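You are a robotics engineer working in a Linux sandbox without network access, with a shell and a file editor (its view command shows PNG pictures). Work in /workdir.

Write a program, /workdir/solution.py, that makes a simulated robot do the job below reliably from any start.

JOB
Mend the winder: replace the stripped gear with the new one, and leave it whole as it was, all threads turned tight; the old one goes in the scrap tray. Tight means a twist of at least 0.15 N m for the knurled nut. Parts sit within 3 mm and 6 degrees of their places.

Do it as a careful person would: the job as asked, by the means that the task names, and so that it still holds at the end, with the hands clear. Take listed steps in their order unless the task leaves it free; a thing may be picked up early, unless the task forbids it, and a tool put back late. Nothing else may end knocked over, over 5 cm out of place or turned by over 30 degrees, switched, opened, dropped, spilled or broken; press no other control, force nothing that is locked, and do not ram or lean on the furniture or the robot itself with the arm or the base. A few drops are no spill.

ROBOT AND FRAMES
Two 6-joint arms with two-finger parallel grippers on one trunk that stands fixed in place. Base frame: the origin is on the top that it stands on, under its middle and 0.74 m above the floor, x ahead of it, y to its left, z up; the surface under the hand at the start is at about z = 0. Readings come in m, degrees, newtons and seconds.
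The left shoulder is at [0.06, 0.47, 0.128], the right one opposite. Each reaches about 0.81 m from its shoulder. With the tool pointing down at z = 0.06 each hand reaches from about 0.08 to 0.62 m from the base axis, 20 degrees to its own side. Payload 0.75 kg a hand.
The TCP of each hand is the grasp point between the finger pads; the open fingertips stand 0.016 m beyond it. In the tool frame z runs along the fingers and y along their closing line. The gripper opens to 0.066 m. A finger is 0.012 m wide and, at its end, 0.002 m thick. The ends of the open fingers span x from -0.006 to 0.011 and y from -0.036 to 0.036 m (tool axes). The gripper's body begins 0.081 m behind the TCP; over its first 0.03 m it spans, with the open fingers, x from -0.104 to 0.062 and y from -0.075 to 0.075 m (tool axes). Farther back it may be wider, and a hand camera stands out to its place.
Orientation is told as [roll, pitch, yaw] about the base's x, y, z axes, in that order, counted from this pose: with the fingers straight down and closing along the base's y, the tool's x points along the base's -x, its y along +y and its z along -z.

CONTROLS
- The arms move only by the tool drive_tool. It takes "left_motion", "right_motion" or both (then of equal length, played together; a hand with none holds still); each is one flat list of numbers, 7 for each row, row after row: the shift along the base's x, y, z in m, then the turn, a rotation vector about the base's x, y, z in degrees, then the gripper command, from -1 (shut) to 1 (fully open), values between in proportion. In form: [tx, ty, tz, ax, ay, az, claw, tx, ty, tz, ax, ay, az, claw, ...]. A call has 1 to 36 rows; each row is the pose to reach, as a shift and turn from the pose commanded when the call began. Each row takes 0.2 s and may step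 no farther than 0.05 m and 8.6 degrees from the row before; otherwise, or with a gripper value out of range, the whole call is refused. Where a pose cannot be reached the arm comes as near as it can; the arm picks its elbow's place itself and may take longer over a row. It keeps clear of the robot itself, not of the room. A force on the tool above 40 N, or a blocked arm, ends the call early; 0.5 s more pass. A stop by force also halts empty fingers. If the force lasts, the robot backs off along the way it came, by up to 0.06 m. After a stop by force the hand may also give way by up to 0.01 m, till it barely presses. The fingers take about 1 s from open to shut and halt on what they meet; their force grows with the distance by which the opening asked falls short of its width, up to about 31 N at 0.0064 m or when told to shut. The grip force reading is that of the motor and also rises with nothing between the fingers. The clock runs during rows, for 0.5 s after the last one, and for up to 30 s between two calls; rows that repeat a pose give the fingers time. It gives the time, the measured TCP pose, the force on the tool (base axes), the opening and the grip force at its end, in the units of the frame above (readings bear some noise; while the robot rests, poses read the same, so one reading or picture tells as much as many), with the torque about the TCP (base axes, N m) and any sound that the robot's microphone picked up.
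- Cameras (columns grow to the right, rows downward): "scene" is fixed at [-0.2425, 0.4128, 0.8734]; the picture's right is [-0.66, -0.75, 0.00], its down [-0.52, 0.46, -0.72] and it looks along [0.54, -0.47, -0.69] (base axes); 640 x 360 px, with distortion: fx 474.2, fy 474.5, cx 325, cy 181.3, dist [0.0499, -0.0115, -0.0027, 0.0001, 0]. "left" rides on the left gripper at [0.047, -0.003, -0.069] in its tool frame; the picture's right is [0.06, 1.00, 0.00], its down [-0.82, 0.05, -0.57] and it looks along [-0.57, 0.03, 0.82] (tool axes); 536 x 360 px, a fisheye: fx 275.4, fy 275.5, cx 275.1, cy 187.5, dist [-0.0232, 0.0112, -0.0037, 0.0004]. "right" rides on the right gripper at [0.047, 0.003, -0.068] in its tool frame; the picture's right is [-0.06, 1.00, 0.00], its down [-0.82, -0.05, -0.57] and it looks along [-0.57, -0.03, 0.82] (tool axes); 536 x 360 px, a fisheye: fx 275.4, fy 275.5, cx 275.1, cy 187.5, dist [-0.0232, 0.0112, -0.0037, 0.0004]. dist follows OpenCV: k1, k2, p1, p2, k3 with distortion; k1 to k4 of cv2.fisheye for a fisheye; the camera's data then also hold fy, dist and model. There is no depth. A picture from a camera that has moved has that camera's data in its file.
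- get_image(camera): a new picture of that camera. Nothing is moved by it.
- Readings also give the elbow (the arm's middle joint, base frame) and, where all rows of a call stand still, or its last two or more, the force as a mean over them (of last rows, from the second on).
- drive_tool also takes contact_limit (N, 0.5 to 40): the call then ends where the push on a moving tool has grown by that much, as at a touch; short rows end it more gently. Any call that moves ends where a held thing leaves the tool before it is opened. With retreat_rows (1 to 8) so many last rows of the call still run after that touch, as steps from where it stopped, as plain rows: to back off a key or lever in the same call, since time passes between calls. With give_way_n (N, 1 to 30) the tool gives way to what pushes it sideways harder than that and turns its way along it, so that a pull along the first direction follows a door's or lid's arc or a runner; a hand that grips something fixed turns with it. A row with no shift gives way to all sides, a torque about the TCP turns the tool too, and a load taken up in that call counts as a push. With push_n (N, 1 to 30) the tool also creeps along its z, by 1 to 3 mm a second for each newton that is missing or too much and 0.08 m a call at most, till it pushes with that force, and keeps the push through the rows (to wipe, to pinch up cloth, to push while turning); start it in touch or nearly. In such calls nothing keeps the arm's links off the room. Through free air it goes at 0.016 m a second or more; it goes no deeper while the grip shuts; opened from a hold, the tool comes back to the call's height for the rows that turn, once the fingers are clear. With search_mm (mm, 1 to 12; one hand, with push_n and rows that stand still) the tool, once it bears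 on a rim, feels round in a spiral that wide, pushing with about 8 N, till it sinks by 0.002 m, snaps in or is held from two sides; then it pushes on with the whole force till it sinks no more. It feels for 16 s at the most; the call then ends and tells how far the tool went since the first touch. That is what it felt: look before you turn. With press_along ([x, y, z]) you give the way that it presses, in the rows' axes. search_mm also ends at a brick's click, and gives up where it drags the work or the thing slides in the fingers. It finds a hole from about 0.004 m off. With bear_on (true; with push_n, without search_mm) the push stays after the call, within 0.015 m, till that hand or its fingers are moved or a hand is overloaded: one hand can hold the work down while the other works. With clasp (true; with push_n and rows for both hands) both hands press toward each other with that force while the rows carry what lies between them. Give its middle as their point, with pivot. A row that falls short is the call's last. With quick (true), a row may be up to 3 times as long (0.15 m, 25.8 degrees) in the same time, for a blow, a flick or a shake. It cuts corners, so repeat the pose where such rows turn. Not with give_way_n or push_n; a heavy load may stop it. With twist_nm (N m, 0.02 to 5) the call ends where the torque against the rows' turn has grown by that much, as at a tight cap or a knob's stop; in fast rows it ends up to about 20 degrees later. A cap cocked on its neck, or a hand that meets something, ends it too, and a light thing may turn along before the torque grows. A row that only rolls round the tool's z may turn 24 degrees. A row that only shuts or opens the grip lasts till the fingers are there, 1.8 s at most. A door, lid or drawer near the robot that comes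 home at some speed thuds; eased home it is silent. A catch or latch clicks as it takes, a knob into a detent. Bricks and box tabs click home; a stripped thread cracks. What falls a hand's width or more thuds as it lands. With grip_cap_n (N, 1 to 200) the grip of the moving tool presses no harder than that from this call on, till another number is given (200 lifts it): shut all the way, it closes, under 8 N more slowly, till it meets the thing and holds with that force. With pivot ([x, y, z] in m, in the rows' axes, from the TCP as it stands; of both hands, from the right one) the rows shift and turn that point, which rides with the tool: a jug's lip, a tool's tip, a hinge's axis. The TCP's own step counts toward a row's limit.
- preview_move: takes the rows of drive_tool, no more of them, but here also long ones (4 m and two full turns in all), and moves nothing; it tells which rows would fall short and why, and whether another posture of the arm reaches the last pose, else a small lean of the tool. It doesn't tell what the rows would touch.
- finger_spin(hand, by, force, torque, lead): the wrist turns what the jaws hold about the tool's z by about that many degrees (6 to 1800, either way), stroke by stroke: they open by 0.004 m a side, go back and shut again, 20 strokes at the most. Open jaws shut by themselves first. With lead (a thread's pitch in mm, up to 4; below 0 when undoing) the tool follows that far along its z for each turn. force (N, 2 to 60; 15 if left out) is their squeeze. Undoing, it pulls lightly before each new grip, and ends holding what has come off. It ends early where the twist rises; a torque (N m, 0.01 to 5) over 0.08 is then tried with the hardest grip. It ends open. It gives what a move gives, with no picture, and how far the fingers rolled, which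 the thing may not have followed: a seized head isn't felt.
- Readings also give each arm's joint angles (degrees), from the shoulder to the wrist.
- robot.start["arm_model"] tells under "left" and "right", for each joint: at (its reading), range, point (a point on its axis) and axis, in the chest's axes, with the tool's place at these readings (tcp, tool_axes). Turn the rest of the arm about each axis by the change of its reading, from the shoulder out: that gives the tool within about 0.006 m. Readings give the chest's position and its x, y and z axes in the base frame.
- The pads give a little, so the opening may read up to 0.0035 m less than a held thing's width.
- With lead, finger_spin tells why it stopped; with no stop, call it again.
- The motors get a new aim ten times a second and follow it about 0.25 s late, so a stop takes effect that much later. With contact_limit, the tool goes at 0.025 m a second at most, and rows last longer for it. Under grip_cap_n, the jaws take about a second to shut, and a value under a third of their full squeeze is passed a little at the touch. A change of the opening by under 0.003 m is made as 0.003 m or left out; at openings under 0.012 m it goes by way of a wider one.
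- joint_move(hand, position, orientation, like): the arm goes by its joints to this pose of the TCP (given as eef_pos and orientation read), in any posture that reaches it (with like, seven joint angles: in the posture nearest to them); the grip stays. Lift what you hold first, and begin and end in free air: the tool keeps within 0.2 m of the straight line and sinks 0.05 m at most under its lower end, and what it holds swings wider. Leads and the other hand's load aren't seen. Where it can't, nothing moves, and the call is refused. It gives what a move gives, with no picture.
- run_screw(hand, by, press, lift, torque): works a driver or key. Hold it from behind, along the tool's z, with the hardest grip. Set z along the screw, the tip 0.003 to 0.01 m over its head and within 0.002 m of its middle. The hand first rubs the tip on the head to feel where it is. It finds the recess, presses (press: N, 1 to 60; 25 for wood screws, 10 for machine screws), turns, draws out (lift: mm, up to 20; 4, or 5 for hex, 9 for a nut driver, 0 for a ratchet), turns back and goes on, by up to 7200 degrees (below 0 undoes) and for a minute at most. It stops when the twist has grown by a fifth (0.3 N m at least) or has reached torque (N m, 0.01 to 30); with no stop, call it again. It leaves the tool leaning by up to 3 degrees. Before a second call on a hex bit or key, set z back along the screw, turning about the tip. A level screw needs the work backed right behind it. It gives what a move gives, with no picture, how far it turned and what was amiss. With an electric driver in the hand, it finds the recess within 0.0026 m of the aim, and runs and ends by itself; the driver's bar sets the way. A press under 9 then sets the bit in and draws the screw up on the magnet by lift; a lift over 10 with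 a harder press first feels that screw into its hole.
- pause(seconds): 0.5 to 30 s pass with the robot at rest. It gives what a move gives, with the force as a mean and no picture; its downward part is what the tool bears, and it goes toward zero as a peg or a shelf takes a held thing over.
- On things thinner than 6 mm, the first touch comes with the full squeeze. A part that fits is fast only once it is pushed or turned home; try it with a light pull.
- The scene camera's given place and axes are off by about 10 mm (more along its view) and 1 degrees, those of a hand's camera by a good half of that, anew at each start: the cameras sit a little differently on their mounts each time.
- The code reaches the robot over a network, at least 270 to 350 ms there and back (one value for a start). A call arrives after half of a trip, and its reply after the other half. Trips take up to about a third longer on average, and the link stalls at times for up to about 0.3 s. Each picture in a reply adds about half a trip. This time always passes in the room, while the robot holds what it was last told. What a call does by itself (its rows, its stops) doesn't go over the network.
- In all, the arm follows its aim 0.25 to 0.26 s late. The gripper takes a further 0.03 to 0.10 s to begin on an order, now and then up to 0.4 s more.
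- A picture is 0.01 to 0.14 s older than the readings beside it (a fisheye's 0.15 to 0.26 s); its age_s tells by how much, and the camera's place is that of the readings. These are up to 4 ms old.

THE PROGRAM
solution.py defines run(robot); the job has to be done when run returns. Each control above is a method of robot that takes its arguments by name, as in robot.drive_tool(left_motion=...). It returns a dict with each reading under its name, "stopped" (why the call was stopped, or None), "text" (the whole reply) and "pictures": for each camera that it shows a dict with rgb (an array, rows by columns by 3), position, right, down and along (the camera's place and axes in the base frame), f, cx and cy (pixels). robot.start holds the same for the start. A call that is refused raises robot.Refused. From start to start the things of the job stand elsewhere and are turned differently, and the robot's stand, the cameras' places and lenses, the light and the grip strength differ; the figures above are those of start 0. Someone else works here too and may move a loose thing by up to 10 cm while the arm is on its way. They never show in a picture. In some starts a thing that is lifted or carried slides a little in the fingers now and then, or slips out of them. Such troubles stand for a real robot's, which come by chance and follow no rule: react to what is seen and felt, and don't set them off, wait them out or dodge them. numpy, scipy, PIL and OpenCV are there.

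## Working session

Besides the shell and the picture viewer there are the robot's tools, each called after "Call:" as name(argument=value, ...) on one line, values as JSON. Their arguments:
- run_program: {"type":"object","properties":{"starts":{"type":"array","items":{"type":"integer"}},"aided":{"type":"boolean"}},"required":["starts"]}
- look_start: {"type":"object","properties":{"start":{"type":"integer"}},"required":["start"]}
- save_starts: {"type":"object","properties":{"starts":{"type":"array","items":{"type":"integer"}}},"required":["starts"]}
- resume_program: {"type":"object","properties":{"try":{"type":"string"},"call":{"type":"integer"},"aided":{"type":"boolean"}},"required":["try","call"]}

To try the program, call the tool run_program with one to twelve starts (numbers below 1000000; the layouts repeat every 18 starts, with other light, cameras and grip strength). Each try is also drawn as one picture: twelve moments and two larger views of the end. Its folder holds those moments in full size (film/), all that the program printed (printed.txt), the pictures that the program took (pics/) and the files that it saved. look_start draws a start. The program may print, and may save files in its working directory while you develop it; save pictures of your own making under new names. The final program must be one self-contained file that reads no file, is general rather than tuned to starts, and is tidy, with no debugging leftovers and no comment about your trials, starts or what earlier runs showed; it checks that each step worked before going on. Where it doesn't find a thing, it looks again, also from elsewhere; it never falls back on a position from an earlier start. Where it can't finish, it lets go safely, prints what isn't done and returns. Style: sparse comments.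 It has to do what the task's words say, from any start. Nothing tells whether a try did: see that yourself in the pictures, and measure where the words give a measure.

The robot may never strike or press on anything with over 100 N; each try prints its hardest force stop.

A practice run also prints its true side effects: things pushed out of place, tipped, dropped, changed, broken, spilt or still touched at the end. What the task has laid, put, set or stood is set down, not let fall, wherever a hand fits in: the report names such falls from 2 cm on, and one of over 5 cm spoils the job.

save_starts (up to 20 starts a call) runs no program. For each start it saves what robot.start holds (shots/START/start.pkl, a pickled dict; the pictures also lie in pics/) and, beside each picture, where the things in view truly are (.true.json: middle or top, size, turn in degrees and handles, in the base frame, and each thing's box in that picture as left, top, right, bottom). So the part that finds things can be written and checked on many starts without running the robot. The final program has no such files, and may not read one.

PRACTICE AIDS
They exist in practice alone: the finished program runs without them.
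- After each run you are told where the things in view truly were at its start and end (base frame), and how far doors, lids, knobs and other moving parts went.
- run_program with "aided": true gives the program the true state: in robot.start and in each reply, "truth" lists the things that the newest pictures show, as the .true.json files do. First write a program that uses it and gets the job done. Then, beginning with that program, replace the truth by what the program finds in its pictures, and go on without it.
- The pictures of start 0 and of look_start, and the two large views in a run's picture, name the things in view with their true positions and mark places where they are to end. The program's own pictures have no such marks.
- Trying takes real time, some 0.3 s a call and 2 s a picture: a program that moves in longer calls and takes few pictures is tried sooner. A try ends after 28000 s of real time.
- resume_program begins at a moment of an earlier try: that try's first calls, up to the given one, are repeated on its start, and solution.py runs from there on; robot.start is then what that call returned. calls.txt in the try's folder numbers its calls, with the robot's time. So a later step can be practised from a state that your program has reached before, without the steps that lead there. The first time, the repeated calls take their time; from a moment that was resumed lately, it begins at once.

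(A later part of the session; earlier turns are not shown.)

```bash
cd /workdir && ls runs/012_start10 | tr '\n' ' '; echo; ls runs/012_start10/pics | tr '\n' ' ' | cut -c1-1500; echo; cut -c1-260 runs/012_start10/printed.txt | tail -150 | head -120
```

```text
c003.pkl c005.pkl c007.pkl c014.pkl c017.pkl c022.pkl c024.pkl c026.pkl c028.pkl c031.pkl c036.pkl c039.pkl c041.pkl c053.pkl c055.pkl c057.pkl c059.pkl c061.pkl c063.pkl c069.pkl c072.pkl c074.pkl c086.pkl c088.pkl c090.pkl c092.pkl c094.pkl c099.pkl c101.pkl c103.pkl c105.pkl c107.pkl c109.pkl c111.pkl c113.pkl c118.pkl c120.pkl c122.pkl c124.pkl c126.pkl c128.pkl c130.pkl c132.pkl c134.pkl calls.txt end.pkl film film.png log.pkl pics printed.txt s003.jpg s005.jpg s007.jpg s014.jpg s017.jpg s022.jpg s024.jpg s026.jpg s028.jpg s031.jpg s036.jpg s039.jpg s041.jpg s053.jpg s055.jpg s057.jpg s059.jpg s061.jpg s063.jpg s069.jpg s072.jpg s074.jpg s086.jpg s088.jpg s090.jpg s092.jpg s094.jpg s099.jpg s101.jpg s103.jpg s105.jpg s107.jpg s109.jpg s111.jpg s113.jpg s118.jpg s120.jpg s122.jpg s124.jpg s126.jpg s128.jpg s130.jpg s132.jpg s134.jpg solution.py 
000_left.json 000_left.png 000_right.json 000_right.png 000_scene.json 000_scene.png 002_right.json 002_right.png 003_right.json 003_right.png 006_right.json 006_right.png 008_right.json 008_right.png 017_right.json 017_right.png 021_right.json 021_right.png 027_right.json 027_right.png 029_right.json 029_right.png 032_right.json 032_right.png 034_right.json 034_right.png 038_right.json 038_right.png 044_right.json 044_right.png 048_right.json 048_right.png 050_right.json 050_right.png 069_right.json 069_right.png 072_right.json 072_right.png 075_right.json 075_right.png 078_right.json 078_right.png 080_right.json 080_right.png 083_right.json 083_right.png 089_right.json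 089_right.png 093_right.json 093_right.png 096_right.json 096_right.png 111_right.json 111_right.png 114_right.json 114_right.png 116_right.json 116_right.png 118_right.json 118_right.png 121_right.json 121_right.png 126_right.json 126_right.png 128_right.json 128_right.png 131_right.json 131_right.png 133_right.json 133_right.png 135_right.json 135_right.png 137_right.json 137_right.png 139_right.json 139_right.png 142_right.json 142_right.png 147_right.json 147_right.png 149_right.json 149_right.png 151_right.json 151_right.png 154_right.json 154_right.png 156_right.json 156_right.png 158_right.json 158_right.png 160_right.json 160_right.png 162_right.json 162_right.png 165_right.json 165_right.png 

    miss [ 0.91 -2.5  -2.52 -0.12  0.02  0.09] lead [-0.09 -0.61 -0.23 -0.13 -0.14 -0.06]
    miss [ 0.43  1.53  0.48  1.    0.16 -0.1 ] lead [-0.08  0.65  0.45 -0.13  0.14 -0.03]
  shut t=20 n=13 hand [ 216.97 -105.46  122.83] yaw 80.1 tilt 0.9 F [0.7 0.6 3.6] gap 33.9 sq 32 lead [-0.06  0.42  0.43  0.13 -0.06 -0.03]
look n=14 [-0.2   0.18  0.17  0.03 -0.06  0.01] W [222.95 -64.95] -100.0 {'winder': (8, 8), 'cover': (102, 107), 'cone nut': (46, 54), 'crank nut': (53, 56), 'crank': (47, 102), 'cone': (34, 139)}
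   [15] drive_tool {} ['clock: 23.1', 'heard: pop']
  pulled t=23 n=15 hand [ 215.94 -105.54  154.97] yaw 80.1 tilt 0.9 F [ 0.1 -0.7 -1.4] gap 33.9 sq 33 lead [-0.13 -0.53 -0.63  0.33  0.34 -0.03]
look n=17 [ 0.25 -0.1   0.02  0.08 -0.31 -0.02] W [222.96 -64.91] -100.0 {'cone': (82, 146)}
  down miss 4.4 t=30 n=18 hand [ 430.88 -459.29   69.39] yaw 15.7 tilt 0.3 F [ 0.2  0.6 11.9] gap 33.9 sq 33 lead [-0.25  1.07  0.76  0.38 -0.51 -0.45]
  relaxed t=31 n=19 hand [ 430.67 -459.22   69.78] yaw 15.8 tilt 0.2 F [ 2.  -0.1  0.7] gap 33.9 sq 33 lead [-0.05  0.04  0.03  0.09 -0.12  0.04]
   t=32 n=20 hand [ 430.7  -458.92   69.88] yaw 15.9 tilt 0.3 F [ 1.3 -0.4 -0.5] gap 59.8 sq 0 lead [-0.07  0.07  0.01  0.02 -0.08  0.15]
look n=22 [ 0.96  0.51  0.16  0.15 -0.18 -0.03] W [222.99 -64.86] -100.0 {'cone': (131, 220)}
    true winding cone [0.439, -0.45, 0.047] -164.0 0 [0.0, 0.094]
look n=24 [-2.08 -0.59 -0.79 -0.44 -0.26 -0.2 ] W [223.04 -64.75] -100.2 {'cover': (70, 70), 'crank nut': (32, 33), 'crank': (114, 158)}
look n=26 [ 0.05  0.04 -0.04  0.02 -0.01 -0.1 ] W [223.05 -64.74] -100.2 {'cover': (55, 57), 'crank nut': (37, 37), 'crank': (84, 146)}
    miss [ 0.66  0.09  1.26 -0.02  0.11  0.25] lead [-0.17  0.79  0.45  0.23 -0.14 -0.28]
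  shut t=43 n=27 hand [232.02 -12.44  79.95] yaw 79.6 tilt 0.5 F [-0.3 -0.9  1.5] gap 22.7 sq 33 lead [-0.01  0.63  0.36 -0.03 -0.46 -0.05]
look n=28 [ 0.16  0.24 -0.03  0.03 -0.05 -0.02] W [223.02 -64.79] -100.2 {'cover': (51, 52), 'crank nut': (12, 13), 'crank': (43, 99)}
   [29] drive_tool {} ['clock: 45.9', 'heard: pop']
  pulled t=46 n=29 hand [233.23 -11.51 114.17] yaw 80.2 tilt 0.2 F [ 0.1 -0.6 -0.4] gap 22.7 sq 33 lead [ 0.1  -0.39 -0.3  -0.08 -0.26  0.26]
look n=31 [ 0.06  0.06  0.06 -0.04  0.02 -0.  ] W [223.01 -64.81] -100.2 {'crank': (67, 103)}
  down miss 3.1 t=52 n=32 hand [ 430.55 -345.72   20.58] yaw 89.6 tilt 18.7 F [ 0.  -0.7 11.2] gap 22.7 sq 32 lead [-0.16  0.93  0.74  0.15 -0.58  0.34]
  relaxed t=54 n=33 hand [ 430.95 -345.65   20.96] yaw 89.6 tilt 18.7 F [-0.2 -0.6  3.7] gap 22.7 sq 33 lead [-0.02  0.03  0.03  0.08  0.02 -0.06]
   t=55 n=34 hand [ 431.99 -344.83   20.61] yaw 89.6 tilt 18.5 F [ 1.8 -0.3 -0.3] gap 39.9 sq 0 lead [-0.03  0.01  0.03  0.08  0.4  -0.07]
look n=36 [ 0.78  0.73 -1.43  0.19 -0.04 -0.06] W [223.04 -64.72] -100.3 {'crank': (110, 148)}
    true winder crank [0.439, -0.313, 0.021] -90.0 19 [-0.015, 0.056]
look n=39 [ 1.55  0.61  1.18 -0.72  0.89 -0.42] W [222.89 -64.7 ] -100.6 {'winder': (49, 50), 'cover': (53, 54), 'cone nut': (55, 65)}
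look n=41 [-0.37 -0.01  0.22 -0.02  0.06 -0.02] W [222.87 -64.73] -100.7 {'winder': (47, 47), 'cover': (45, 45), 'cone nut': (48, 63)}
    miss [ 0.17 -1.67 -1.72 -0.15 -0.02  0.  ] lead [ 0.17  0.58  0.45 -0.15 -0.14  0.26]
    miss [ 1.84  0.82 -0.43  0.66 -0.51 -0.17] lead [ 0.16  0.39  0.41 -0.13  0.14  0.53]
    miss [-0.4   0.4   0.1   0.53  0.17 -0.72] lead [ 0.14  0.36  0.34 -0.13 -0.14  0.28]
    miss [-0.17  0.91  0.49  0.65  0.15  0.2 ] lead [ 0.12  0.35  0.28  0.13 -0.14  0.28]
    miss [ 0.47 -0.76  0.44  0.14 -0.02 -0.1 ] lead [ 0.12  0.37  0.26  0.13 -0.14 -0.28]
  at nut t=79 n=47 hand [ 176.01 -135.07   67.43] yaw -89.6 tilt 0.6 F [-0.3 -1.4 -0.5] gap 39.9 sq 0 lead [-0.   -0.    0.02  0.15 -0.04 -0.05]
  stroke rise 1.1 t=84 n=48 hand [ 174.92 -134.53   68.55] yaw -130.5 tilt 0.7 F [-0.2  2.  -7.8] gap 24.1 sq 33 lead [-0.14 -0.48 -0.18  0.13  0.59 -0.28]
  stroke rise 1.4 t=92 n=49 hand [ 175.88 -133.34   69.77] yaw -130.6 tilt 0.3 F [  1.1   4.  -10. ] gap 24.5 sq 33 lead [-0.07 -0.46 -0.13  0.17  0.92 -0.36]
  stroke rise 1.3 t=100 n=50 hand [ 175.31 -133.84   70.54] yaw -130.9 tilt 0.5 F [ 1.9  2.2 -6.5] gap 24.8 sq 33 lead [-0.07 -0.52 -0.08  0.06  0.67 -0.68]
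  stroke rise 1.5 t=109 n=51 hand [ 176.04 -133.11   71.59] yaw -131.0 tilt 0.3 F [ 0.   3.8 -7. ] gap 24.1 sq 33 lead [-0.05 -0.51 -0.05  0.19  0.91 -0.75]
  stroke rise 1.5 t=118 n=52 hand [ 175.83 -133.37   72.51] yaw -130.8 tilt 0.3 F [ 1.5  4.6 -6. ] gap 24.8 sq 33 lead [-0.05 -0.49 -0.09  0.16  0.88 -0.61]
look n=53 [ 0.35 -0.14  0.2   0.18 -0.13  0.01] W [222.74 -64.82] -100.8 {'winder': (25, 26), 'cover': (56, 56), 'cone nut': (24, 36)}
    true knurled nut [0.273, 0.033, 0.056] -100.0 0 [0.049, 0.063]
    true knurled nut [0.177, -0.135, 0.06] 55.0 0 [0.053, 0.067]
  stroke rise 2.0 t=127 n=54 hand [ 176.15 -133.48   73.9 ] yaw -131.2 tilt 0.2 F [  0.7   5.4 -10. ] gap 24.8 sq 32 lead [-0.   -0.44 -0.08  0.08  0.88 -0.91]
look n=55 [ 0.06 -0.08 -0.16  0.03  0.01 -0.03] W [222.7  -64.85] -100.8 {'winder': (26, 27), 'cover': (56, 57), 'cone nut': (24, 36)}
    true knurled nut [0.273, 0.033, 0.056] -100.0 0 [0.049, 0.063]
    true knurled nut [0.177, -0.135, 0.061] 13.0 0 [0.054, 0.068]
  stroke rise 2.1 t=136 n=56 hand [ 176.2  -133.9    74.96] yaw -130.3 tilt 0.4 F [ 0.3  3.4 -2.1] gap 24.1 sq 33 lead [-0.09 -0.46  0.02  0.3   0.63 -0.21]
look n=57 [ 0.08  0.23  0.36  0.1   0.02 -0.08] W [222.7  -64.88] -100.8 {'winder': (25, 26), 'cover': (56, 56), 'cone nut': (23, 33)}
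    true knurled nut [0.273, 0.033, 0.056] -100.0 0 [0.049, 0.063]
    true knurled nut [0.177, -0.135, 0.063] -27.0 0 [0.056, 0.07]
  stroke rise 3.6 t=145 n=58 hand [ 176.71 -133.26   77.34] yaw -130.6 tilt 0.1 F [ 0.1  3.3 -2.3] gap 24.8 sq 33 lead [ 0.05 -0.43  0.21  0.11  0.45 -0.17]
look n=59 [-0.14 -0.18 -0.12 -0.02  0.04 -0.03] W [222.71 -64.85] -100.8 {'winder': (26, 27), 'cover': (56, 57), 'cone nut': (26, 37)}
    true knurled nut [0.273, 0.033, 0.056] -100.0 0 [0.049, 0.063]
    true knurled nut [0.177, -0.135, 0.064] -67.0 0 [0.057, 0.071]
   t=148 n=60 hand [ 176.47 -133.32   99.95] yaw -130.6 tilt 0.4 F [ 0.  -0.9 -1.5] gap 24.8 sq 32 lead [ 0.   -0.17 -0.42  0.17  0.05 -0.19]
look n=61 [ 0.07  0.15 -0.16  0.06  0.01 -0.04] W [222.69 -64.89] -100.8 {'winder': (27, 28), 'cover': (63, 63), 'cone nut': (26, 38)}
    true knurled nut [0.273, 0.033, 0.056] -100.0 0 [0.049, 0.063]
    true knurled nut [0.177, -0.135, 0.086] -67.0 0 [0.079, 0.093]
[ -1.4    0.04  20.35  -0.59  -0.25 -29.84]
look n=63 [ 0.01 -0.   -0.   -0.   -0.    0.  ] W [222.69 -64.89] -100.8 {'cone nut': (24, 37)}
  down miss 2.4 t=156 n=64 hand [ 399.94 -199.65   20.78] yaw 96.3 tilt 0.2 F [-0.6 -0.8  9.3] gap 24.8 sq 33 lead [-0.15  0.92  0.62  0.42 -0.42  0.1 ]
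  down miss 6.3 t=158 n=65 hand [ 399.93 -199.62   20.66] yaw 96.1 tilt 0.3 F [-2.9 -2.4 13.6] gap 24.8 sq 33 lead [-0.1   1.37  0.72  0.35 -0.85  0.62]
  relaxed t=159 n=66 hand [ 399.68 -200.36   21.26] yaw 96.3 tilt 0.2 F [ 0.   0.3 -0.6] gap 24.8 sq 33 lead [-0.05  0.05  0.06  0.27 -0.31  0.01]
   t=160 n=67 hand [ 399.16 -200.73   21.51] yaw 96.7 tilt 0.2 F [-1.5 -0.6 -0.7] gap 39.9 sq 0 lead [-0.06  0.09  0.03  0.27 -0.48  0.31]
look n=69 [-0.07 -0.42  0.32 -0.06  0.    0.02] W [222.68 -64.92] -100.8 {'cone nut': (58, 64)}
    true knurled nut [0.273, 0.033, 0.056] -100.0 0 [0.049, 0.063]
    true knurled nut [0.401, -0.194, 0.007] 160.0 0 [0.0, 0.014]
look n=72 [-2.25  2.1   0.72  0.35  0.13 -0.24] W [222.71 -65.16] -101.0 {'winder': (126, 146), 'cover': (94, 108), 'crank nut': (55, 65)}
look n=74 [-0.15 -0.01  0.05  0.04 -0.06  0.09] W [222.72 -65.12] -100.9 {'winder': (196, 218), 'cover': (147, 163), 'crank nut': (53, 65)}
    miss [ 2.51  0.26  1.66  0.55 -0.14 -0.27] lead [-0.17  0.87  0.45  0.18 -0.14 -0.28]
    miss [-1.25  1.45  1.97  0.62  0.4   0.07] lead [ 0.05  0.89  0.35 -0.13 -0.14  0.28]
    miss [-0.88  0.52  2.24  0.32  0.16  0.23] lead [ 0.1   0.84  0.35  0.13 -0.14  0.21]
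    miss [ 0.74 -0.31 -4.36 -0.22 -0.1  -0.18] lead [ 0.08 -0.87 -0.45  0.13  0.14 -0.28]
    miss [-1.23 -1.28  0.91 -0.21  0.19 -0.01] lead [ 0.13  0.87  0.45 -0.13 -0.14  0.28]
  at nut t=184 n=80 hand [275.68  29.78  65.56] yaw -93.8 tilt 0.5 F [ 1.4  2.6 -0.5] gap 39.9 sq 0 lead [ 0.15  0.05 -0.15 -0.06  0.23  0.03]
  stroke rise 1.1 t=189 n=81 hand [273.99  30.27  66.7 ] yaw -135.7 tilt 0.6 F [ 0.1  1.7 -7.5] gap 24.5 sq 33 lead [ 0.06 -0.06 -0.68 -0.27  0.91 -0.48]
  stroke rise 1.5 t=197 n=82 hand [274.06  29.53  68.01] yaw -135.8 tilt 0.6 F [ 0.2  2.  -6.9] gap 24.5 sq 33 lead [ 0.08  0.03 -0.79 -0.21  0.83 -0.53]
  stroke rise 0.9 t=206 n=83 hand [274.39  29.64  68.23] yaw -136.0 tilt 0.4 F [ 1.1  2.8 -6.4] gap 24.8 sq 33 lead [ 0.07  0.18 -1.18 -0.1   1.34 -0.8 ]
  stroke rise 2.1 t=214 n=84 hand [274.42  29.11  70.38] yaw -135.9 tilt 0.5 F [-0.3 -1.  -8. ] gap 24.1 sq 33 lead [ 0.13  0.18 -0.94 -0.18  0.93 -0.6 ]
  stroke rise 0.8 t=223 n=85 hand [274.86  29.49  69.94] yaw -135.8 tilt 0.4 F [ 1.1  7.1 -5.3] gap 24.5 sq 33 lead [ 0.1   0.11 -1.07 -0.    1.26 -0.59]
look n=86 [ 0.86  0.64 -0.13  0.16  0.06 -0.26] W [222.44 -65.42] -101.4 {'winder': (99, 103), 'cover': (46, 73), 'crank nut': (24, 34)}
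    true knurled nut [0.273, 0.03, 0.06] 53.0 0 [0.053, 0.067]
    true knurled nut [0.401, -0.194, 0.007] 160.0 0 [0.0, 0.014]
  stroke rise 1.4 t=232 n=87 hand [275.41  29.83  71.5 ] yaw -136.2 tilt 0.3 F [ 0.6  3.2 -5.6] gap 24.8 sq 33 lead [ 0.09  0.23 -1.14 -0.01  1.2  -0.75]
look n=88 [ 0.41 -0.13 -0.14 -0.02  0.07 -0.1 ] W [222.32 -65.55] -101.6 {'winder': (104, 105), 'cover': (49, 78), 'crank nut': (26, 36)}
    true knurled nut [0.273, 0.03, 0.061] 10.0 0 [0.054, 0.068]
    true knurled nut [0.401, -0.194, 0.007] 160.0 0 [0.0, 0.014]
  stroke rise 4.4 t=241 n=89 hand [276.99  30.44  75.34] yaw -136.2 tilt 0.3 F [ 1.6  3.5 -1.9] gap 24.1 sq 33 lead [ 0.23  0.28 -0.63 -0.15  0.93 -0.5 ]
look n=90 [ 0.29 -0.17  0.01 -0.03  0.06 -0.1 ] W [222.2  -65.72] -101.7 {'winder': (105, 106), 'cover': (56, 77), 'crank nut': (23, 35)}
    true knurled nut [0.273, 0.03, 0.063] -31.0 1 [0.056, 0.071]
    true knurled nut [0.401, -0.194, 0.007] 160.0 0 [0.0, 0.014]
   t=244 n=91 hand [276.59  28.59  95.38] yaw -136.2 tilt 0.3 F [-0.4  0.3 -2.2] gap 24.1 sq 33 lead [ 0.16 -0.32 -1.44 -0.08  0.6  -0.17]
look n=92 [-0.19  0.09  0.02 -0.03 -0.08  0.03] W [222.31 -65.57] -101.6 {'winder': (127, 132), 'cover': (81, 95), 'crank nut': (24, 33)}
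    true knurled nut [0.273, 0.029, 0.083] -31.0 1 [0.076, 0.091]
    true knurled nut [0.401, -0.194, 0.007] 160.0 0 [0.0, 0.014]
[ -1.33  -0.8   18.91  -0.02  -0.49 -34.58]
look n=94 [-0. -0. -0. -0.  0.  0.] W [222.31 -65.56] -101.6 {'crank nut': (23, 33)}
  down miss 3.1 t=252 n=95 hand [ 399.22 -119.09   20.03] yaw 103.3 tilt 0.3 F [-0.4  0.4  8.5] gap 24.1 sq 32 lead [ 0.12  1.3   0.17  0.03 -0.13 -0.17]
  relaxed t=254 n=96 hand [ 398.9  -119.38   20.24] yaw 103.4 tilt 0.2 F [-0.2  1.3 -0.4] gap 24.1 sq 33 lead [-0.01  0.02 -0.    0.02 -0.14  0.09]
   t=255 n=97 hand [ 399.44 -118.9    20.3 ] yaw 103.6 tilt 0.4 F [1.3 2.4 0.4] gap 40.3 sq 0 lead [-0.    0.04 -0.01  0.02  0.08  0.29]
look n=99 [ 0.77  0.3  -0.27  0.07 -0.11 -0.02] W [222.34 -65.52] -101.6 {'crank nut': (62, 63)}
    true knurled nut [0.398, -0.115, 0.007] -151.0 0 [0.0, 0.014]
    true knurled nut [0.401, -0.194, 0.007] 160.0 0 [0.0, 0.014]
look n=101 [-1.39 -1.34 -0.34 -0.72 -0.18  0.65] W [223.13 -65.41] -101.2 {'winder': (108, 113), 'cover': (130, 150), 'crank nut': (64, 66)}
look n=103 [-0.27 -0.27  0.14 -0.1   0.18  0.04] W [223.23 -65.45] -101.2 {'winder': (61, 80), 'cover': (110, 135), 'crank nut': (65, 66)}
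    miss [ 0.45  0.29 -0.19 -0.06 -0.    0.06] lead [-0.17  0.71  0.45  0.24 -0.14 -0.52]
  shut t=267 n=104 hand [223.02 -61.23  66.77] yaw -11.2 tilt 0.4 F [-1.   0.2  2.5] gap 11.2 sq 33 lead [-0.1   0.55  0.4  -0.1  -0.19 -0.21]
look n=105 [ 0.33  0.84  0.41  0.01 -0.03 -0.12] W [223.1  -65.58] -101.3 {'winder': (61, 82), 'cover': (83, 122), 'crank nut': (47, 48)}
  pulled t=269 n=106 hand [223.51 -60.8   76.29] yaw -11.4 tilt 0.4 F [ 0.   1.2 -3.6] gap 11.2 sq 33 lead [-0.12 -0.9  -0.5  -0.23  0.17  0.24]
look n=107 [ 0.02  0.23  0.44  0.05 -0.05 -0.03] W [222.93 -65.51] -101.3 {'winder': (84, 87), 'cover': (104, 121), 'crank nut': (47, 48)}
    true gear cover [0.225, -0.053, 0.064] -100.0 0 [0.053, 0.076]
    true crank gear [0.232, -0.013, 0.048] -100.0 0 [0.018, 0.078]
    true spindle gear [0.215, -0.107, 0.044] -100.0 0 [0.018, 0.07]
  pulled t=272 n=108 hand [223.63 -61.19  89.73] yaw -11.3 tilt 0.4 F [ 0.4  1.1 -3.7] gap 11.2 sq 33 lead [-0.12 -0.8  -0.76 -0.14  0.44 -0.34]
look n=109 [-0.08  0.02  0.07  0.    0.   -0.05] W [222.84 -65.48] -101.2 {'winder': (74, 75), 'cover': (106, 124), 'crank nut': (48, 50)}
    true gear cover [0.225, -0.054, 0.077] -100.0 0 [0.065, 0.089]
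    true crank gear [0.232, -0.013, 0.048] -100.0 0 [0.018, 0.078]
    true spindle gear [0.215, -0.108, 0.044] -100.0 0 [0.018, 0.07]
  pulled t=274 n=110 hand [222.93 -62.66 110.09] yaw -11.3 tilt 0.7 F [ 0.2  0.3 -3.3] gap 11.2 sq 33 lead [-0.12 -0.68 -0.87 -0.13  0.08 -0.37]
look n=111 [ 0.03  0.06  0.08  0.02 -0.01 -0.01] W [222.8  -65.47] -101.2 {'winder': (62, 62), 'cover': (94, 124), 'crank nut': (52, 54)}
    true gear cover [0.225, -0.055, 0.097] -100.0 0 [0.085, 0.109]
```

```bash
cd /workdir && tail -32 runs/012_start10/printed.txt | cut -c1-600; cat tmp/mont.py tmp/crop.py
```

```text
look n=111 [ 0.03  0.06  0.08  0.02 -0.01 -0.01] W [222.8  -65.47] -101.2 {'winder': (62, 62), 'cover': (94, 124), 'crank nut': (52, 54)}
    true gear cover [0.225, -0.055, 0.097] -100.0 0 [0.085, 0.109]
    true crank gear [0.232, -0.013, 0.048] -100.0 0 [0.018, 0.078]
look n=113 [-0.   -0.02 -0.01 -0.    0.   -0.  ] W [222.81 -65.46] -101.2 {'cover': (117, 124)}
  down miss 4.5 t=282 n=114 hand [ 129.07 -280.42   25.19] yaw 90.0 tilt 0.2 F [-2.6 -7.4 29.2] gap 11.2 sq 34 lead [ 0.06  1.37  0.67  0.03 -1.08 -0.3 ]
  relaxed t=284 n=115 hand [ 129.13 -280.72   25.41] yaw 90.1 tilt 0.2 F [-0.5  0.7  0. ] gap 11.2 sq 33 lead [ 0.01  0.09 -0.02  0.04 -0.08  0.05]
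   t=285 n=116 hand [ 128.45 -280.61   25.47] yaw 90.1 tilt 0.1 F [-0.9  1.  -0.4] gap 30.4 sq 0 lead [ 0.16  0.09 -0.01 -0.43 -0.13  0.59]
look n=118 [-0.24  0.68 -0.41  0.13  0.04 -0.  ] W [222.8  -65.45] -101.2 {'cover': (145, 152)}
    true gear cover [0.123, -0.287, 0.011] 1.0 0 [0.0, 0.022]
look n=120 [-0.77  0.47  2.37 -0.2  -0.92  0.01] W [222.71 -65.5 ] -101.2 {'winder': (240, 255)}
look n=122 [ 0.28 -0.19  0.08 -0.15 -0.11 -0.05] W [222.69 -65.55] -101.1 {'winder': (226, 241)}
look n=124 [-0.25 -2.29  0.16 -0.04  0.18 -0.06] W [222.69 -65.5 ] -101.2 {'winder': (195, 236)}
look n=126 [ 0.93 -1.95  0.71  0.04  0.13  0.09] W [222.73 -65.44] -101.2 {'winder': (129, 133)}
look n=128 [ 0.08  1.5  -0.08  0.28  0.06  0.05] W [222.7  -65.53] -101.1 {'winder': (85, 91)}
look n=130 [ 0.91  0.68 -0.93  0.78  1.07  0.  ] W [222.62 -65.6 ] -101.1 {'winder': (234, 247)}
look n=132 [ 0.9  -0.46 -0.46 -0.19  0.4  -0.02] W [222.59 -65.46] -101.2 {'winder': (225, 240)}
look n=134 [ 0.74 -1.48 -0.33  0.03  0.24 -0.11] W [222.52 -65.36] -101.3 {'winder': (237, 262)}
{'name': 'yarn winder', 'centre': [0.222, -0.067, 0.058], 'size': [0.27, 0.12, 0.117], 'yaw': -100.0, 'tilt': 0, 'foot_top_z': [0.0, 0.117]}
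{'name': 'crank gear', 'centre': [0.232, -0.013, 0.048], 'size': [0.075, 0.075, 0.06], 'yaw': -100.0, 'tilt': 0, 'foot_top_z': [0.018, 0.078]}
{'name': 'spindle gear', 'centre': [0.215, -0.108, 0.044], 'size': [0.035, 0.035, 0.052], 'yaw': -100.0, 'tilt': 0, 'foot_top_z': [0.018, 0.07]}
{'name': 'new gear', 'centre': [0.284, 0.201, 0.017], 'size': [0.047, 0.047, 0.025], 'yaw': -78.0, 'tilt': 0, 'foot_top_z': [0.004, 0.029]}
{'name': 'gear cover', 'centre': [0.123, -0.287, 0.011], 'size': [0.21, 0.103, 0.022], 'yaw': 1.0, 'tilt': 0, 'foot_top_z': [0.0, 0.022]}
{'name': 'knurled nut', 'centre': [0.398, -0.115, 0.007], 'size': [0.026, 0.026, 0.014], 'yaw': -151.0, 'tilt': 0, 'foot_top_z': [0.0, 0.014]}
{'name': 'knurled nut', 'centre': [0.401, -0.194, 0.007], 'size': [0.026, 0.026, 0.014], 'yaw': 160.0, 'tilt': 0, 'foot_top_z': [0.0, 0.014]}
{'name': 'winder crank', 'centre': [0.439, -0.313, 0.021], 'size': [0.069, 0.024, 0.051], 'yaw': -90.0, 'tilt': 19, 'foot_top_z': [-0.015, 0.056]}
{'name': 'winding cone', 'centre': [0.439, -0.45, 0.047], 'size': [0.06, 0.06, 0.094], 'yaw': -164.0, 'tilt': 0, 'foot_top_z': [0.0, 0.094]}
{'name': 'stripped gear', 'centre': [0.222, -0.07, 0.031], 'size': [0.047, 0.047, 0.025], 'yaw': -100.0, 'tilt': 0, 'foot_top_z': [0.018, 0.043]}
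{'name': 'scrap tray inside', 'top': [0.288, -0.386, 0.004], 'size': [0.122, 0.102], 'yaw': -117.0}
{'name': 'scrap tray', 'centre': [0.288, -0.386, 0.018], 'size': [0.13, 0.11, 0.035], 'yaw': -117.0, 'tilt': 0, 'foot_top_z': [0.0, 0.035]}
{'name': 'blue spares tray', 'centre': [0.284, 0.201, 0.007], 'size': [0.12, 0.12, 0.014], 'yaw': -78.0, 'tilt': 0, 'foot_top_z': [0.0, 0.014]}
{'name': 'winder leaflet', 'centre': [0.583, 0.107, 0.133], 'size': [0.42, 0.193, 0.265], 'yaw': -100.0, 'tilt': 0, 'foot_top_z': [0.0, 0.265]}
{'name': 'yellow plug', 'centre': [0.222, -0.553, 0.006], 'size': [0.012, 0.012, 0.052], 'yaw': -130.0, 'tilt': 90, 'foot_top_z': [0.0, 0.012]}
import sys,cv2,numpy as np
# usage: mont.py out cols scale [rot] files...
out=sys.argv[1];cols=int(sys.argv[2]);sc=float(sys.argv[3]);fs=sys.argv[4:]
rot=False
if fs[0]=='rot': rot=True;fs=fs[1:]
ims=[]
for f in fs:
    im=cv2.imread(f)
    if rot: im=im[::-1,::-1]
    im=cv2.resize(im,None,fx=sc,fy=sc,interpolation=cv2.INTER_CUBIC if sc>1 else cv2.INTER_AREA)
    cv2.putText(im,f.split('/')[-1][:-4],(3,14),0,0.5,(0,255,255),1)
    ims.append(im)
h=max(i.shape[0] for i in ims);w=max(i.shape[1] for i in ims)
ims=[cv2.copyMakeBorder(i,0,h-i.shape[0],0,w-i.shape[1],0) for i in ims]
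while len(ims)%cols: ims.append(np.zeros_like(ims[0]))
cv2.imwrite(out,np.vstack([np.hstack(ims[i:i+cols]) for i in range(0,len(ims),cols)]))
import sys,cv2,numpy as np
# crop.py out cols scale file x0 y0 x1 y1 ...
out=sys.argv[1];cols=int(sys.argv[2]);sc=float(sys.argv[3]);a=sys.argv[4:]
ims=[]
for i in range(0,len(a),5):
    im=cv2.imread(a[i]);x0,y0,x1,y1=map(int,a[i+1:i+5])
    im=cv2.resize(im[y0:y1,x0:x1],None,fx=sc,fy=sc,interpolation=cv2.INTER_CUBIC)
    for x in range((x0+19)//20*20,x1,20): cv2.putText(im,str(x),(int((x-x0+.5)*sc)-8,18),0,0.35,(0,255,255),1);cv2.line(im,(int((x-x0+.5)*sc),0),(int((x-x0+.5)*sc),6),(0,255,255))
    for y in range((y0+19)//20*20,y1,20): cv2.putText(im,str(y),(8,int((y-y0+.5)*sc)+4),0,0.35,(0,255,255),1);cv2.line(im,(0,int((y-y0+.5)*sc)),(6,int((y-y0+.5)*sc)),(0,255,255))
    ims.append(im)
h=max(i.shape[0] for i in ims);w=max(i.shape[1] for i in ims)
ims=[cv2.copyMakeBorder(i,0,h-i.shape[0],0,w-i.shape[1],0) for i in ims]
while len(ims)%cols: ims.append(np.zeros_like(ims[0]))
cv2.imwrite(out,np.vstack([np.hstack(ims[i:i+cols]) for i in range(0,len(ims),cols)]))
```

```bash
cd /workdir && R=runs/012_start10/pics; python tmp/mont.py tmp/a.png 2 1.6 $R/149_right.png $R/151_right.png $R/154_right.png $R/156_right.png;  python tmp/mont.py tmp/b.png 2 1.6 $R/158_right.png $R/160_right.png $R/162_right.png $R/165_right.png
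```

```text
(no output)
```

View /workdir/tmp/a.png

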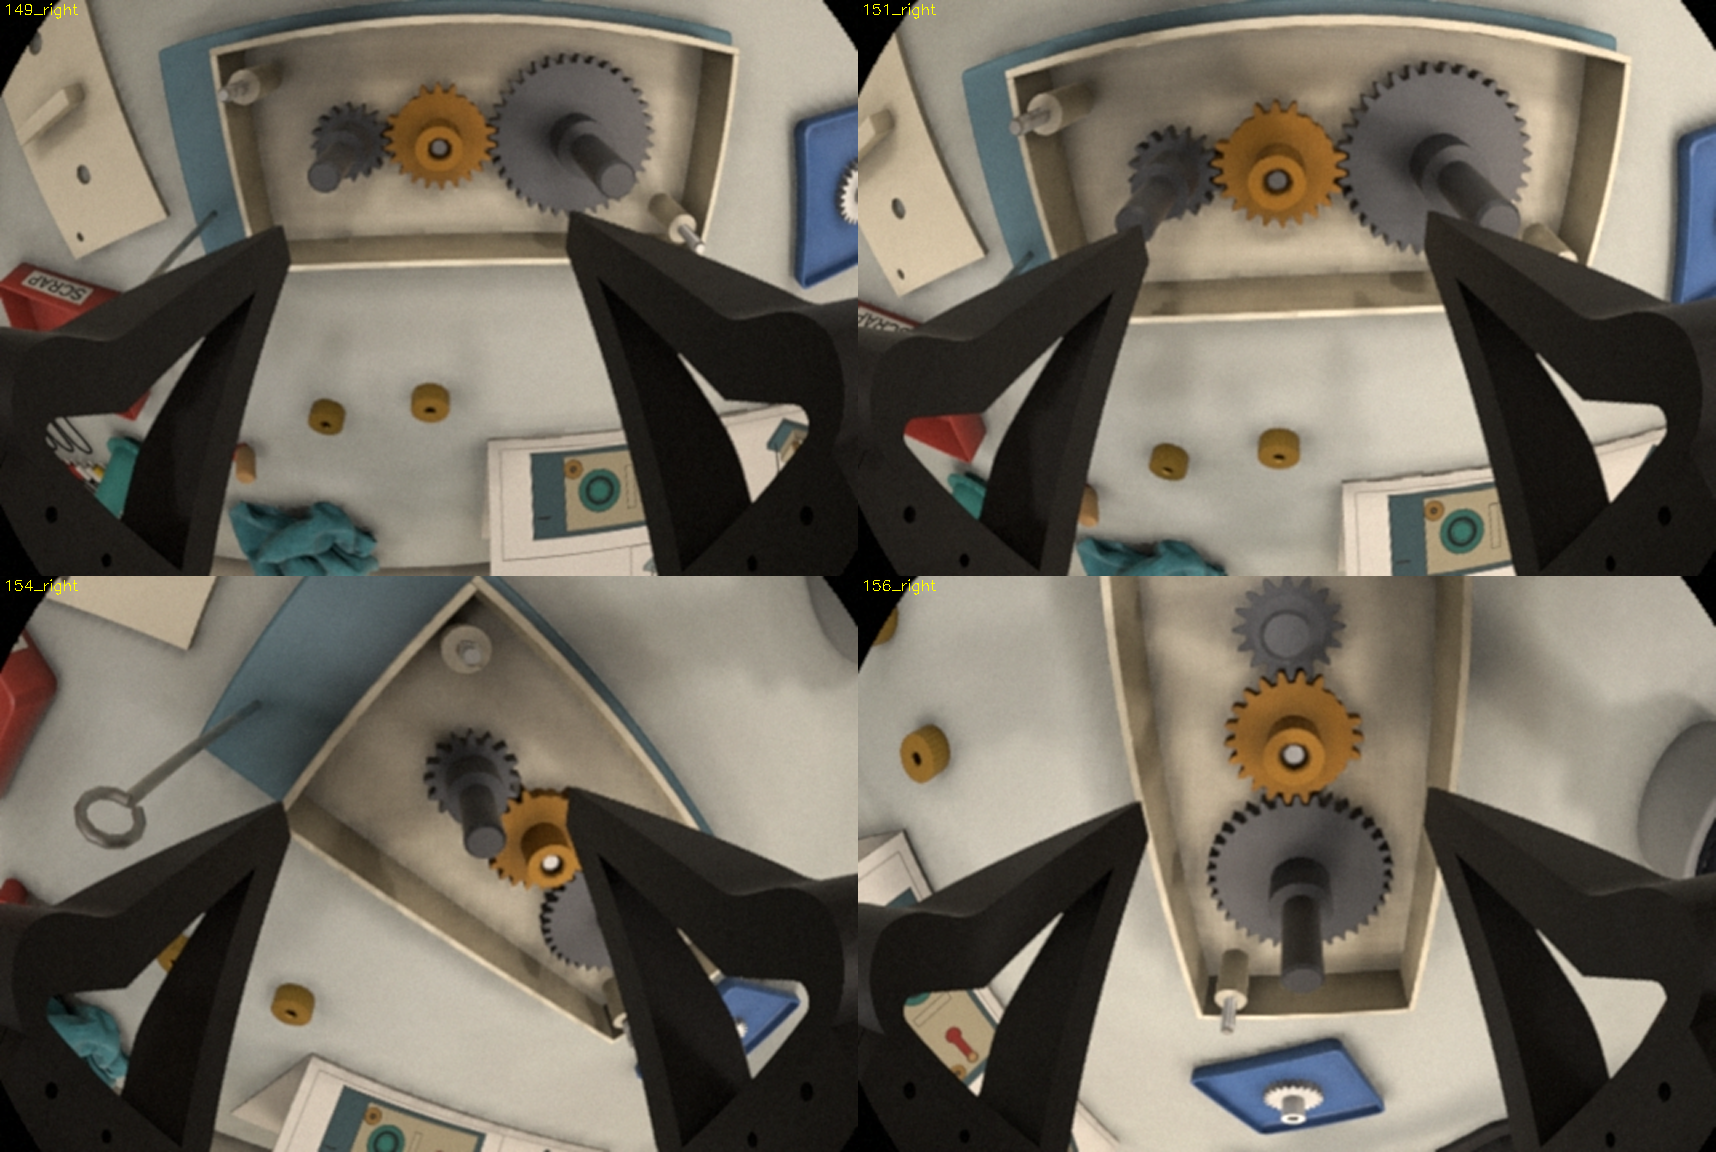

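View /workdir/tmp/b.png

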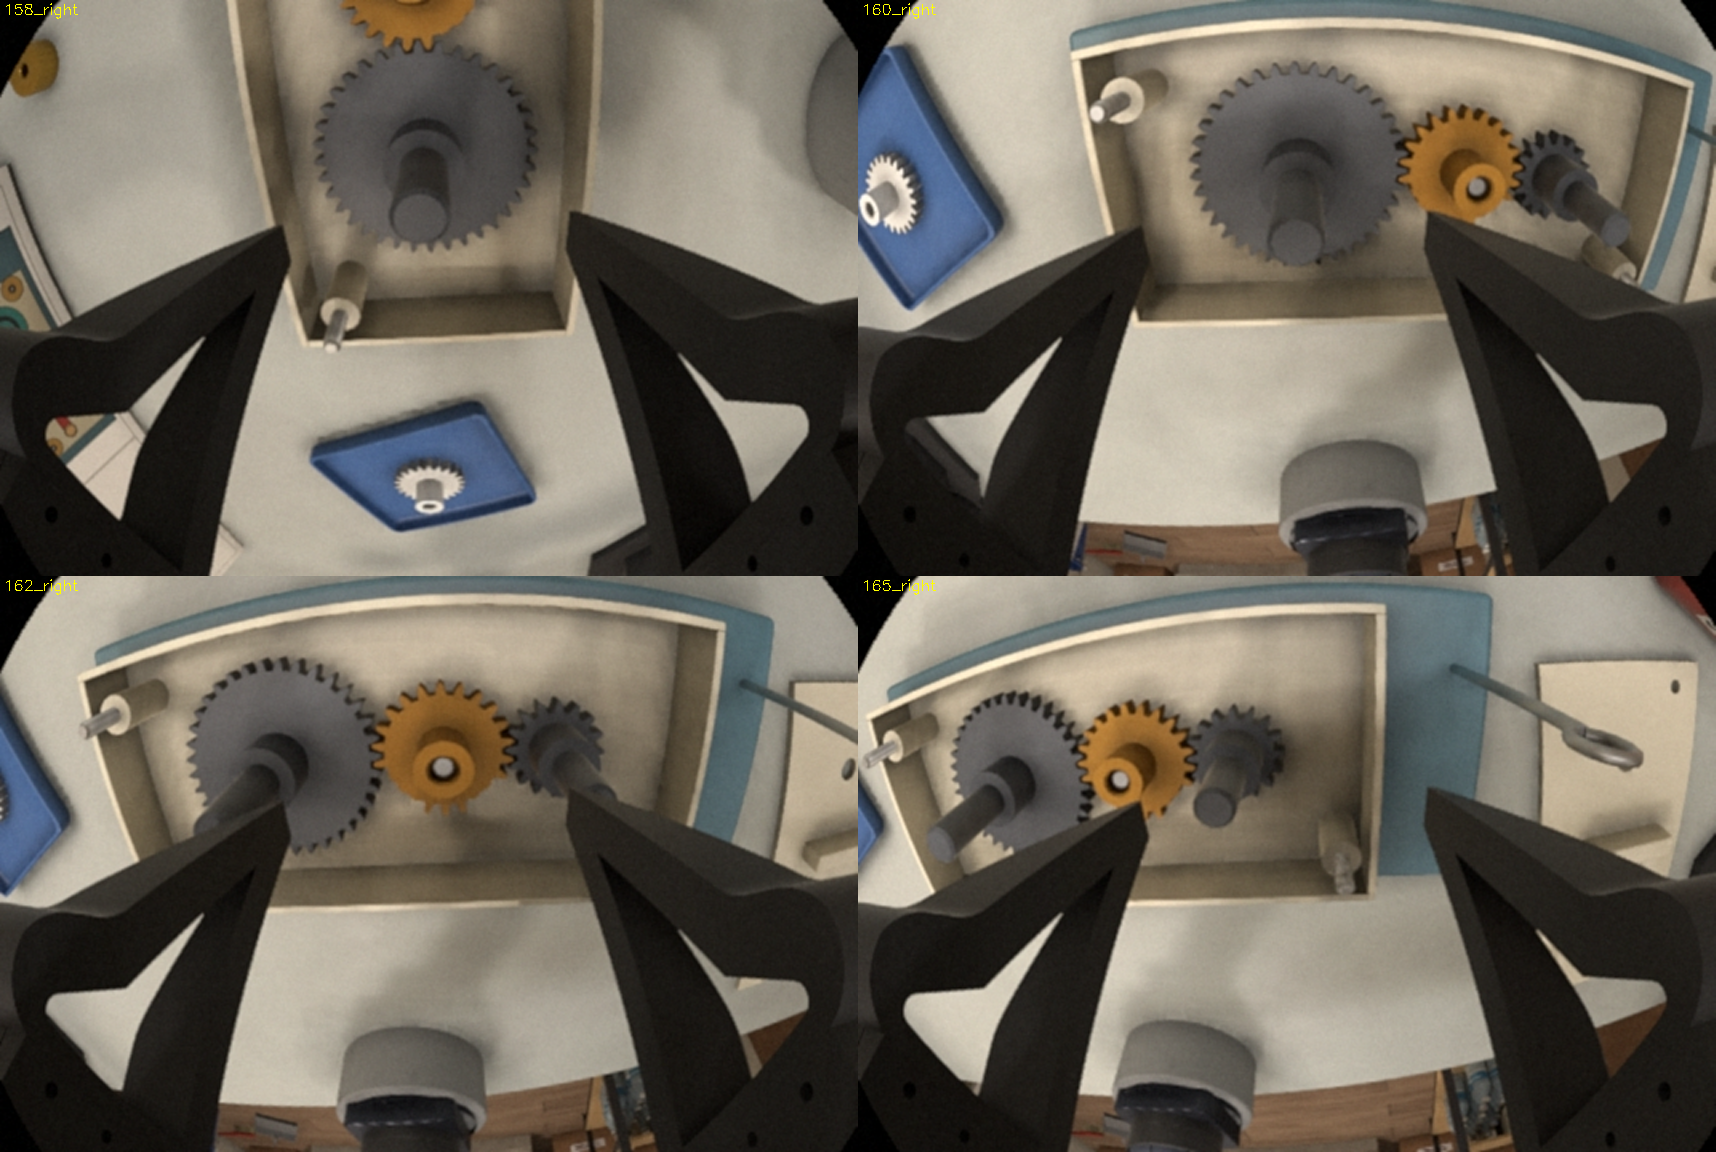

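```bash
cd /workdir && R=runs/012_start10/pics; python tmp/mont.py tmp/a.png 3 1.1 $R/128_right.png $R/133_right.png $R/137_right.png $R/139_right.png $R/147_right.png $R/027_right.png $R/021_right.png $R/044_right.png $R/038_right.png; grep -n -B3 -A8 STOPPED runs/012_start64/printed.txt | cut -c1-220 | head -40; sed -n 28,36p runs/012_start64/calls.txt | cut -c1-300
```

```text
21-look n=23 [ 0.24 -0.05  0.28  0.07  0.09 -0.06] W [223.18 -64.53] -99.8 {'cover': (54, 56), 'crank nut': (12, 12), 'crank': (47, 102)}
22-   [24] drive_tool {} ['clock: 37.7', 'heard: pop']
23-  pulled t=38 n=24 hand [233.39 -10.49 110.26] yaw 79.8 tilt 0.1 F [-0.5 -0.1 -1.9] gap 22.7 sq 33 lead [-0.08 -1.08  0.09 -0.13 -0.48 -0.51]
24:   [25] STOPPED stopped in row 16 (right hand): the held thing left the tool; the commanded pose is now the measured one
25-look n=26 [0. 0. 0. 0. 0. 0.] W [223.18 -64.53] -99.8 {'crank': (0, 17)}
26-  down miss -1.4 t=44 n=27 hand [ 429.3  -343.9    18.09] yaw 89.6 tilt 18.6 F [0.9 1.5 4.1] gap 0.0 sq 26 lead [-0.05  1.   -0.31  0.26  1.06 -0.52]
27-  down miss 2.5 t=45 n=28 hand [ 429.14 -343.94   17.97] yaw 89.7 tilt 18.6 F [-2.1  0.7 13.2] gap 0.0 sq 26 lead [-0.2   1.36 -0.09  0.14  0.34  0.1 ]
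28-  down miss 6.4 t=47 n=29 hand [ 429.04 -344.05   17.87] yaw 89.4 tilt 18.6 F [-8.2 -1.2 13.9] gap 0.0 sq 26 lead [-0.29  2.01 -1.13  0.34  0.47 -0.01]
29-  relaxed t=48 n=30 hand [ 428.96 -343.94   18.2 ] yaw 89.3 tilt 18.5 F [-0.8 -0.4  5.6] gap 0.0 sq 26 lead [-0.05  0.26 -0.33  0.15  0.43 -0.33]
30-   t=50 n=31 hand [ 432.95 -342.64   19.29] yaw 89.6 tilt 18.3 F [3.4 0.4 1.6] gap 39.6 sq 0 lead [-0.11  0.48 -0.4   0.72  1.53 -0.54]
31-look n=33 [0. 0. 0. 0. 0. 0.] W [223.18 -64.53] -99.8 {'crank': (0, 158)}
32-    true winder crank [0.419, -0.387, 0.011] -93.0 90 [-0.004, 0.025]
--
102-    true knurled nut [0.27, 0.025, 0.067] -107.0 1 [0.06, 0.075]
103-    true knurled nut [0.401, -0.192, 0.007] 70.0 0 [0.0, 0.014]
104-[ -8.39  -1.37  25.83  -0.4   -1.26 -34.94]
105:   [89] STOPPED stopped in row 4 (right hand): the held thing left the tool; the commanded pose is now the measured one
106-look n=90 [0. 0. 0. 0. 0. 0.] W [221.97 -66.96] -101.4 {'crank nut': (0, 13)}
107-  down miss -3.0 t=253 n=91 hand [ 395.49 -112.74   20.99] yaw 102.9 tilt 4.6 F [0.5 1.  1. ] gap 0.0 sq 25 lead [-1.98  1.01 -0.72  5.02  1.97 -3.89]
108-  down miss -1.3 t=254 n=92 hand [ 395.93 -113.15   18.67] yaw 102.9 tilt 4.6 F [-1.4 -2.5  1.1] gap 0.0 sq 25 lead [-1.92  1.11 -1.46  5.05  1.92 -4.4 ]
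109-  down miss -0.0 t=256 n=93 hand [ 397.63 -111.6    15.96] yaw 103.0 tilt 4.7 F [-0.1 -0.8  0.9] gap 0.0 sq 25 lead [-1.89  1.09 -1.16  5.08  2.11 -4.37]
110-  down miss 3.8 t=257 n=94 hand [ 397.75 -111.6    15.77] yaw 103.0 tilt 4.7 F [-2.6 -3.9  6.6] gap 0.0 sq 25 lead [-1.89  1.42 -0.95  5.12  1.59 -4.38]
111-  relaxed t=259 n=95 hand [ 402.   -109.7    16.57] yaw 102.5 tilt 9.6 F [1.3 1.9 0.2] gap 0.0 sq 25 lead [-1.59  0.26 -0.73  5.29  1.82 -4.57]
112-   t=260 n=96 hand [ 404.44 -108.81   18.95] yaw 102.5 tilt 10.2 F [3.5 3.6 3.8] gap 39.5 sq 0 lead [-1.57  0.55 -0.84  5.73  2.46 -4.79]
113-look n=98 [0. 0. 0. 0. 0. 0.] W [221.97 -66.96] -101.4 {'crank nut': (0, 40)}
--
134-    true gear cover [0.217, -0.071, 0.078] -99.0 9 [0.048, 0.107]
135-    true crank gear [0.223, -0.033, 0.051] -100.0 1 [0.021, 0.082]
136-    true spindle gear [0.207, -0.127, 0.046] -100.0 1 [0.019, 0.072]
137:   [112] STOPPED stopped in row 6 (right hand): the arm was blocked; the commanded pose is now the measured one
138-look n=113 [ 0.03  0.01 -0.    0.   -0.    0.  ] W [222.22 -66.46] -101.2 {'cover': (70, 188)}
139:   [114] STOPPED stopped in row 13 (right hand): the force on the tool passed its limit at 40 N (the readings are from after the stop); the commanded pose is now the measured one
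140-  down miss 70.2 t=289 n=114 hand [ 184.21 -139.66   91.58] yaw 35.1 tilt 15.5 F [-0.2 -1.9  0.4] gap 18.3 sq 33 lead [-10.12  -2.66   1.86  20.99  -5.29 -20.37]
141-  relaxed t=291 n=115 hand [ 178.01 -137.18   94.92] yaw 33.6 tilt 32.3 F [-3.8 -1.5  5.2] gap 19.1 sq 33 lead [ -8.64  -5.02   2.77  13.74  -8.81 -14.19]
142-   t=292 n=116 hand [ 180.12 -138.69   96.2 ] yaw 34.6 tilt 33.6 F [-2.3 -2.5  5. ] gap 29.6 sq 0 lead [ -8.81  -5.21   2.79  14.74  -9.58 -13.59]
143:   [117] STOPPED stopped in row 10 (right hand): the force on the tool passed its limit at 45 N (the readings are from after the stop); the commanded pose is now the measured one
144-look n=118 [-0.1   1.27  1.3   0.3   0.    0.02] W [222.25 -66.38] -101.2 {'cover': (3, 102)}
145-    true gear cover [0.145, -0.235, 0.073] -58.0 9 [0.044, 0.102]
146-look n=120 [0. 0. 0. 0. 0. 0.] W [222.25 -66.38] -101.2 {'winder': (0, 84)}
147-look n=122 [0. 0. 0. 0. 0. 0.] W [222.25 -66.38] -101.2 {'winder': (0, 89)}
28 45.2 s drive_tool
29 46.7 s drive_tool
30 48.0 s drive_tool
31 49.6 s drive_tool
32 51.3 s drive_tool
33 51.7 s get_image
34 57.7 s drive_tool
35 59.8 s drive_tool
36 60.2 s get_image
```

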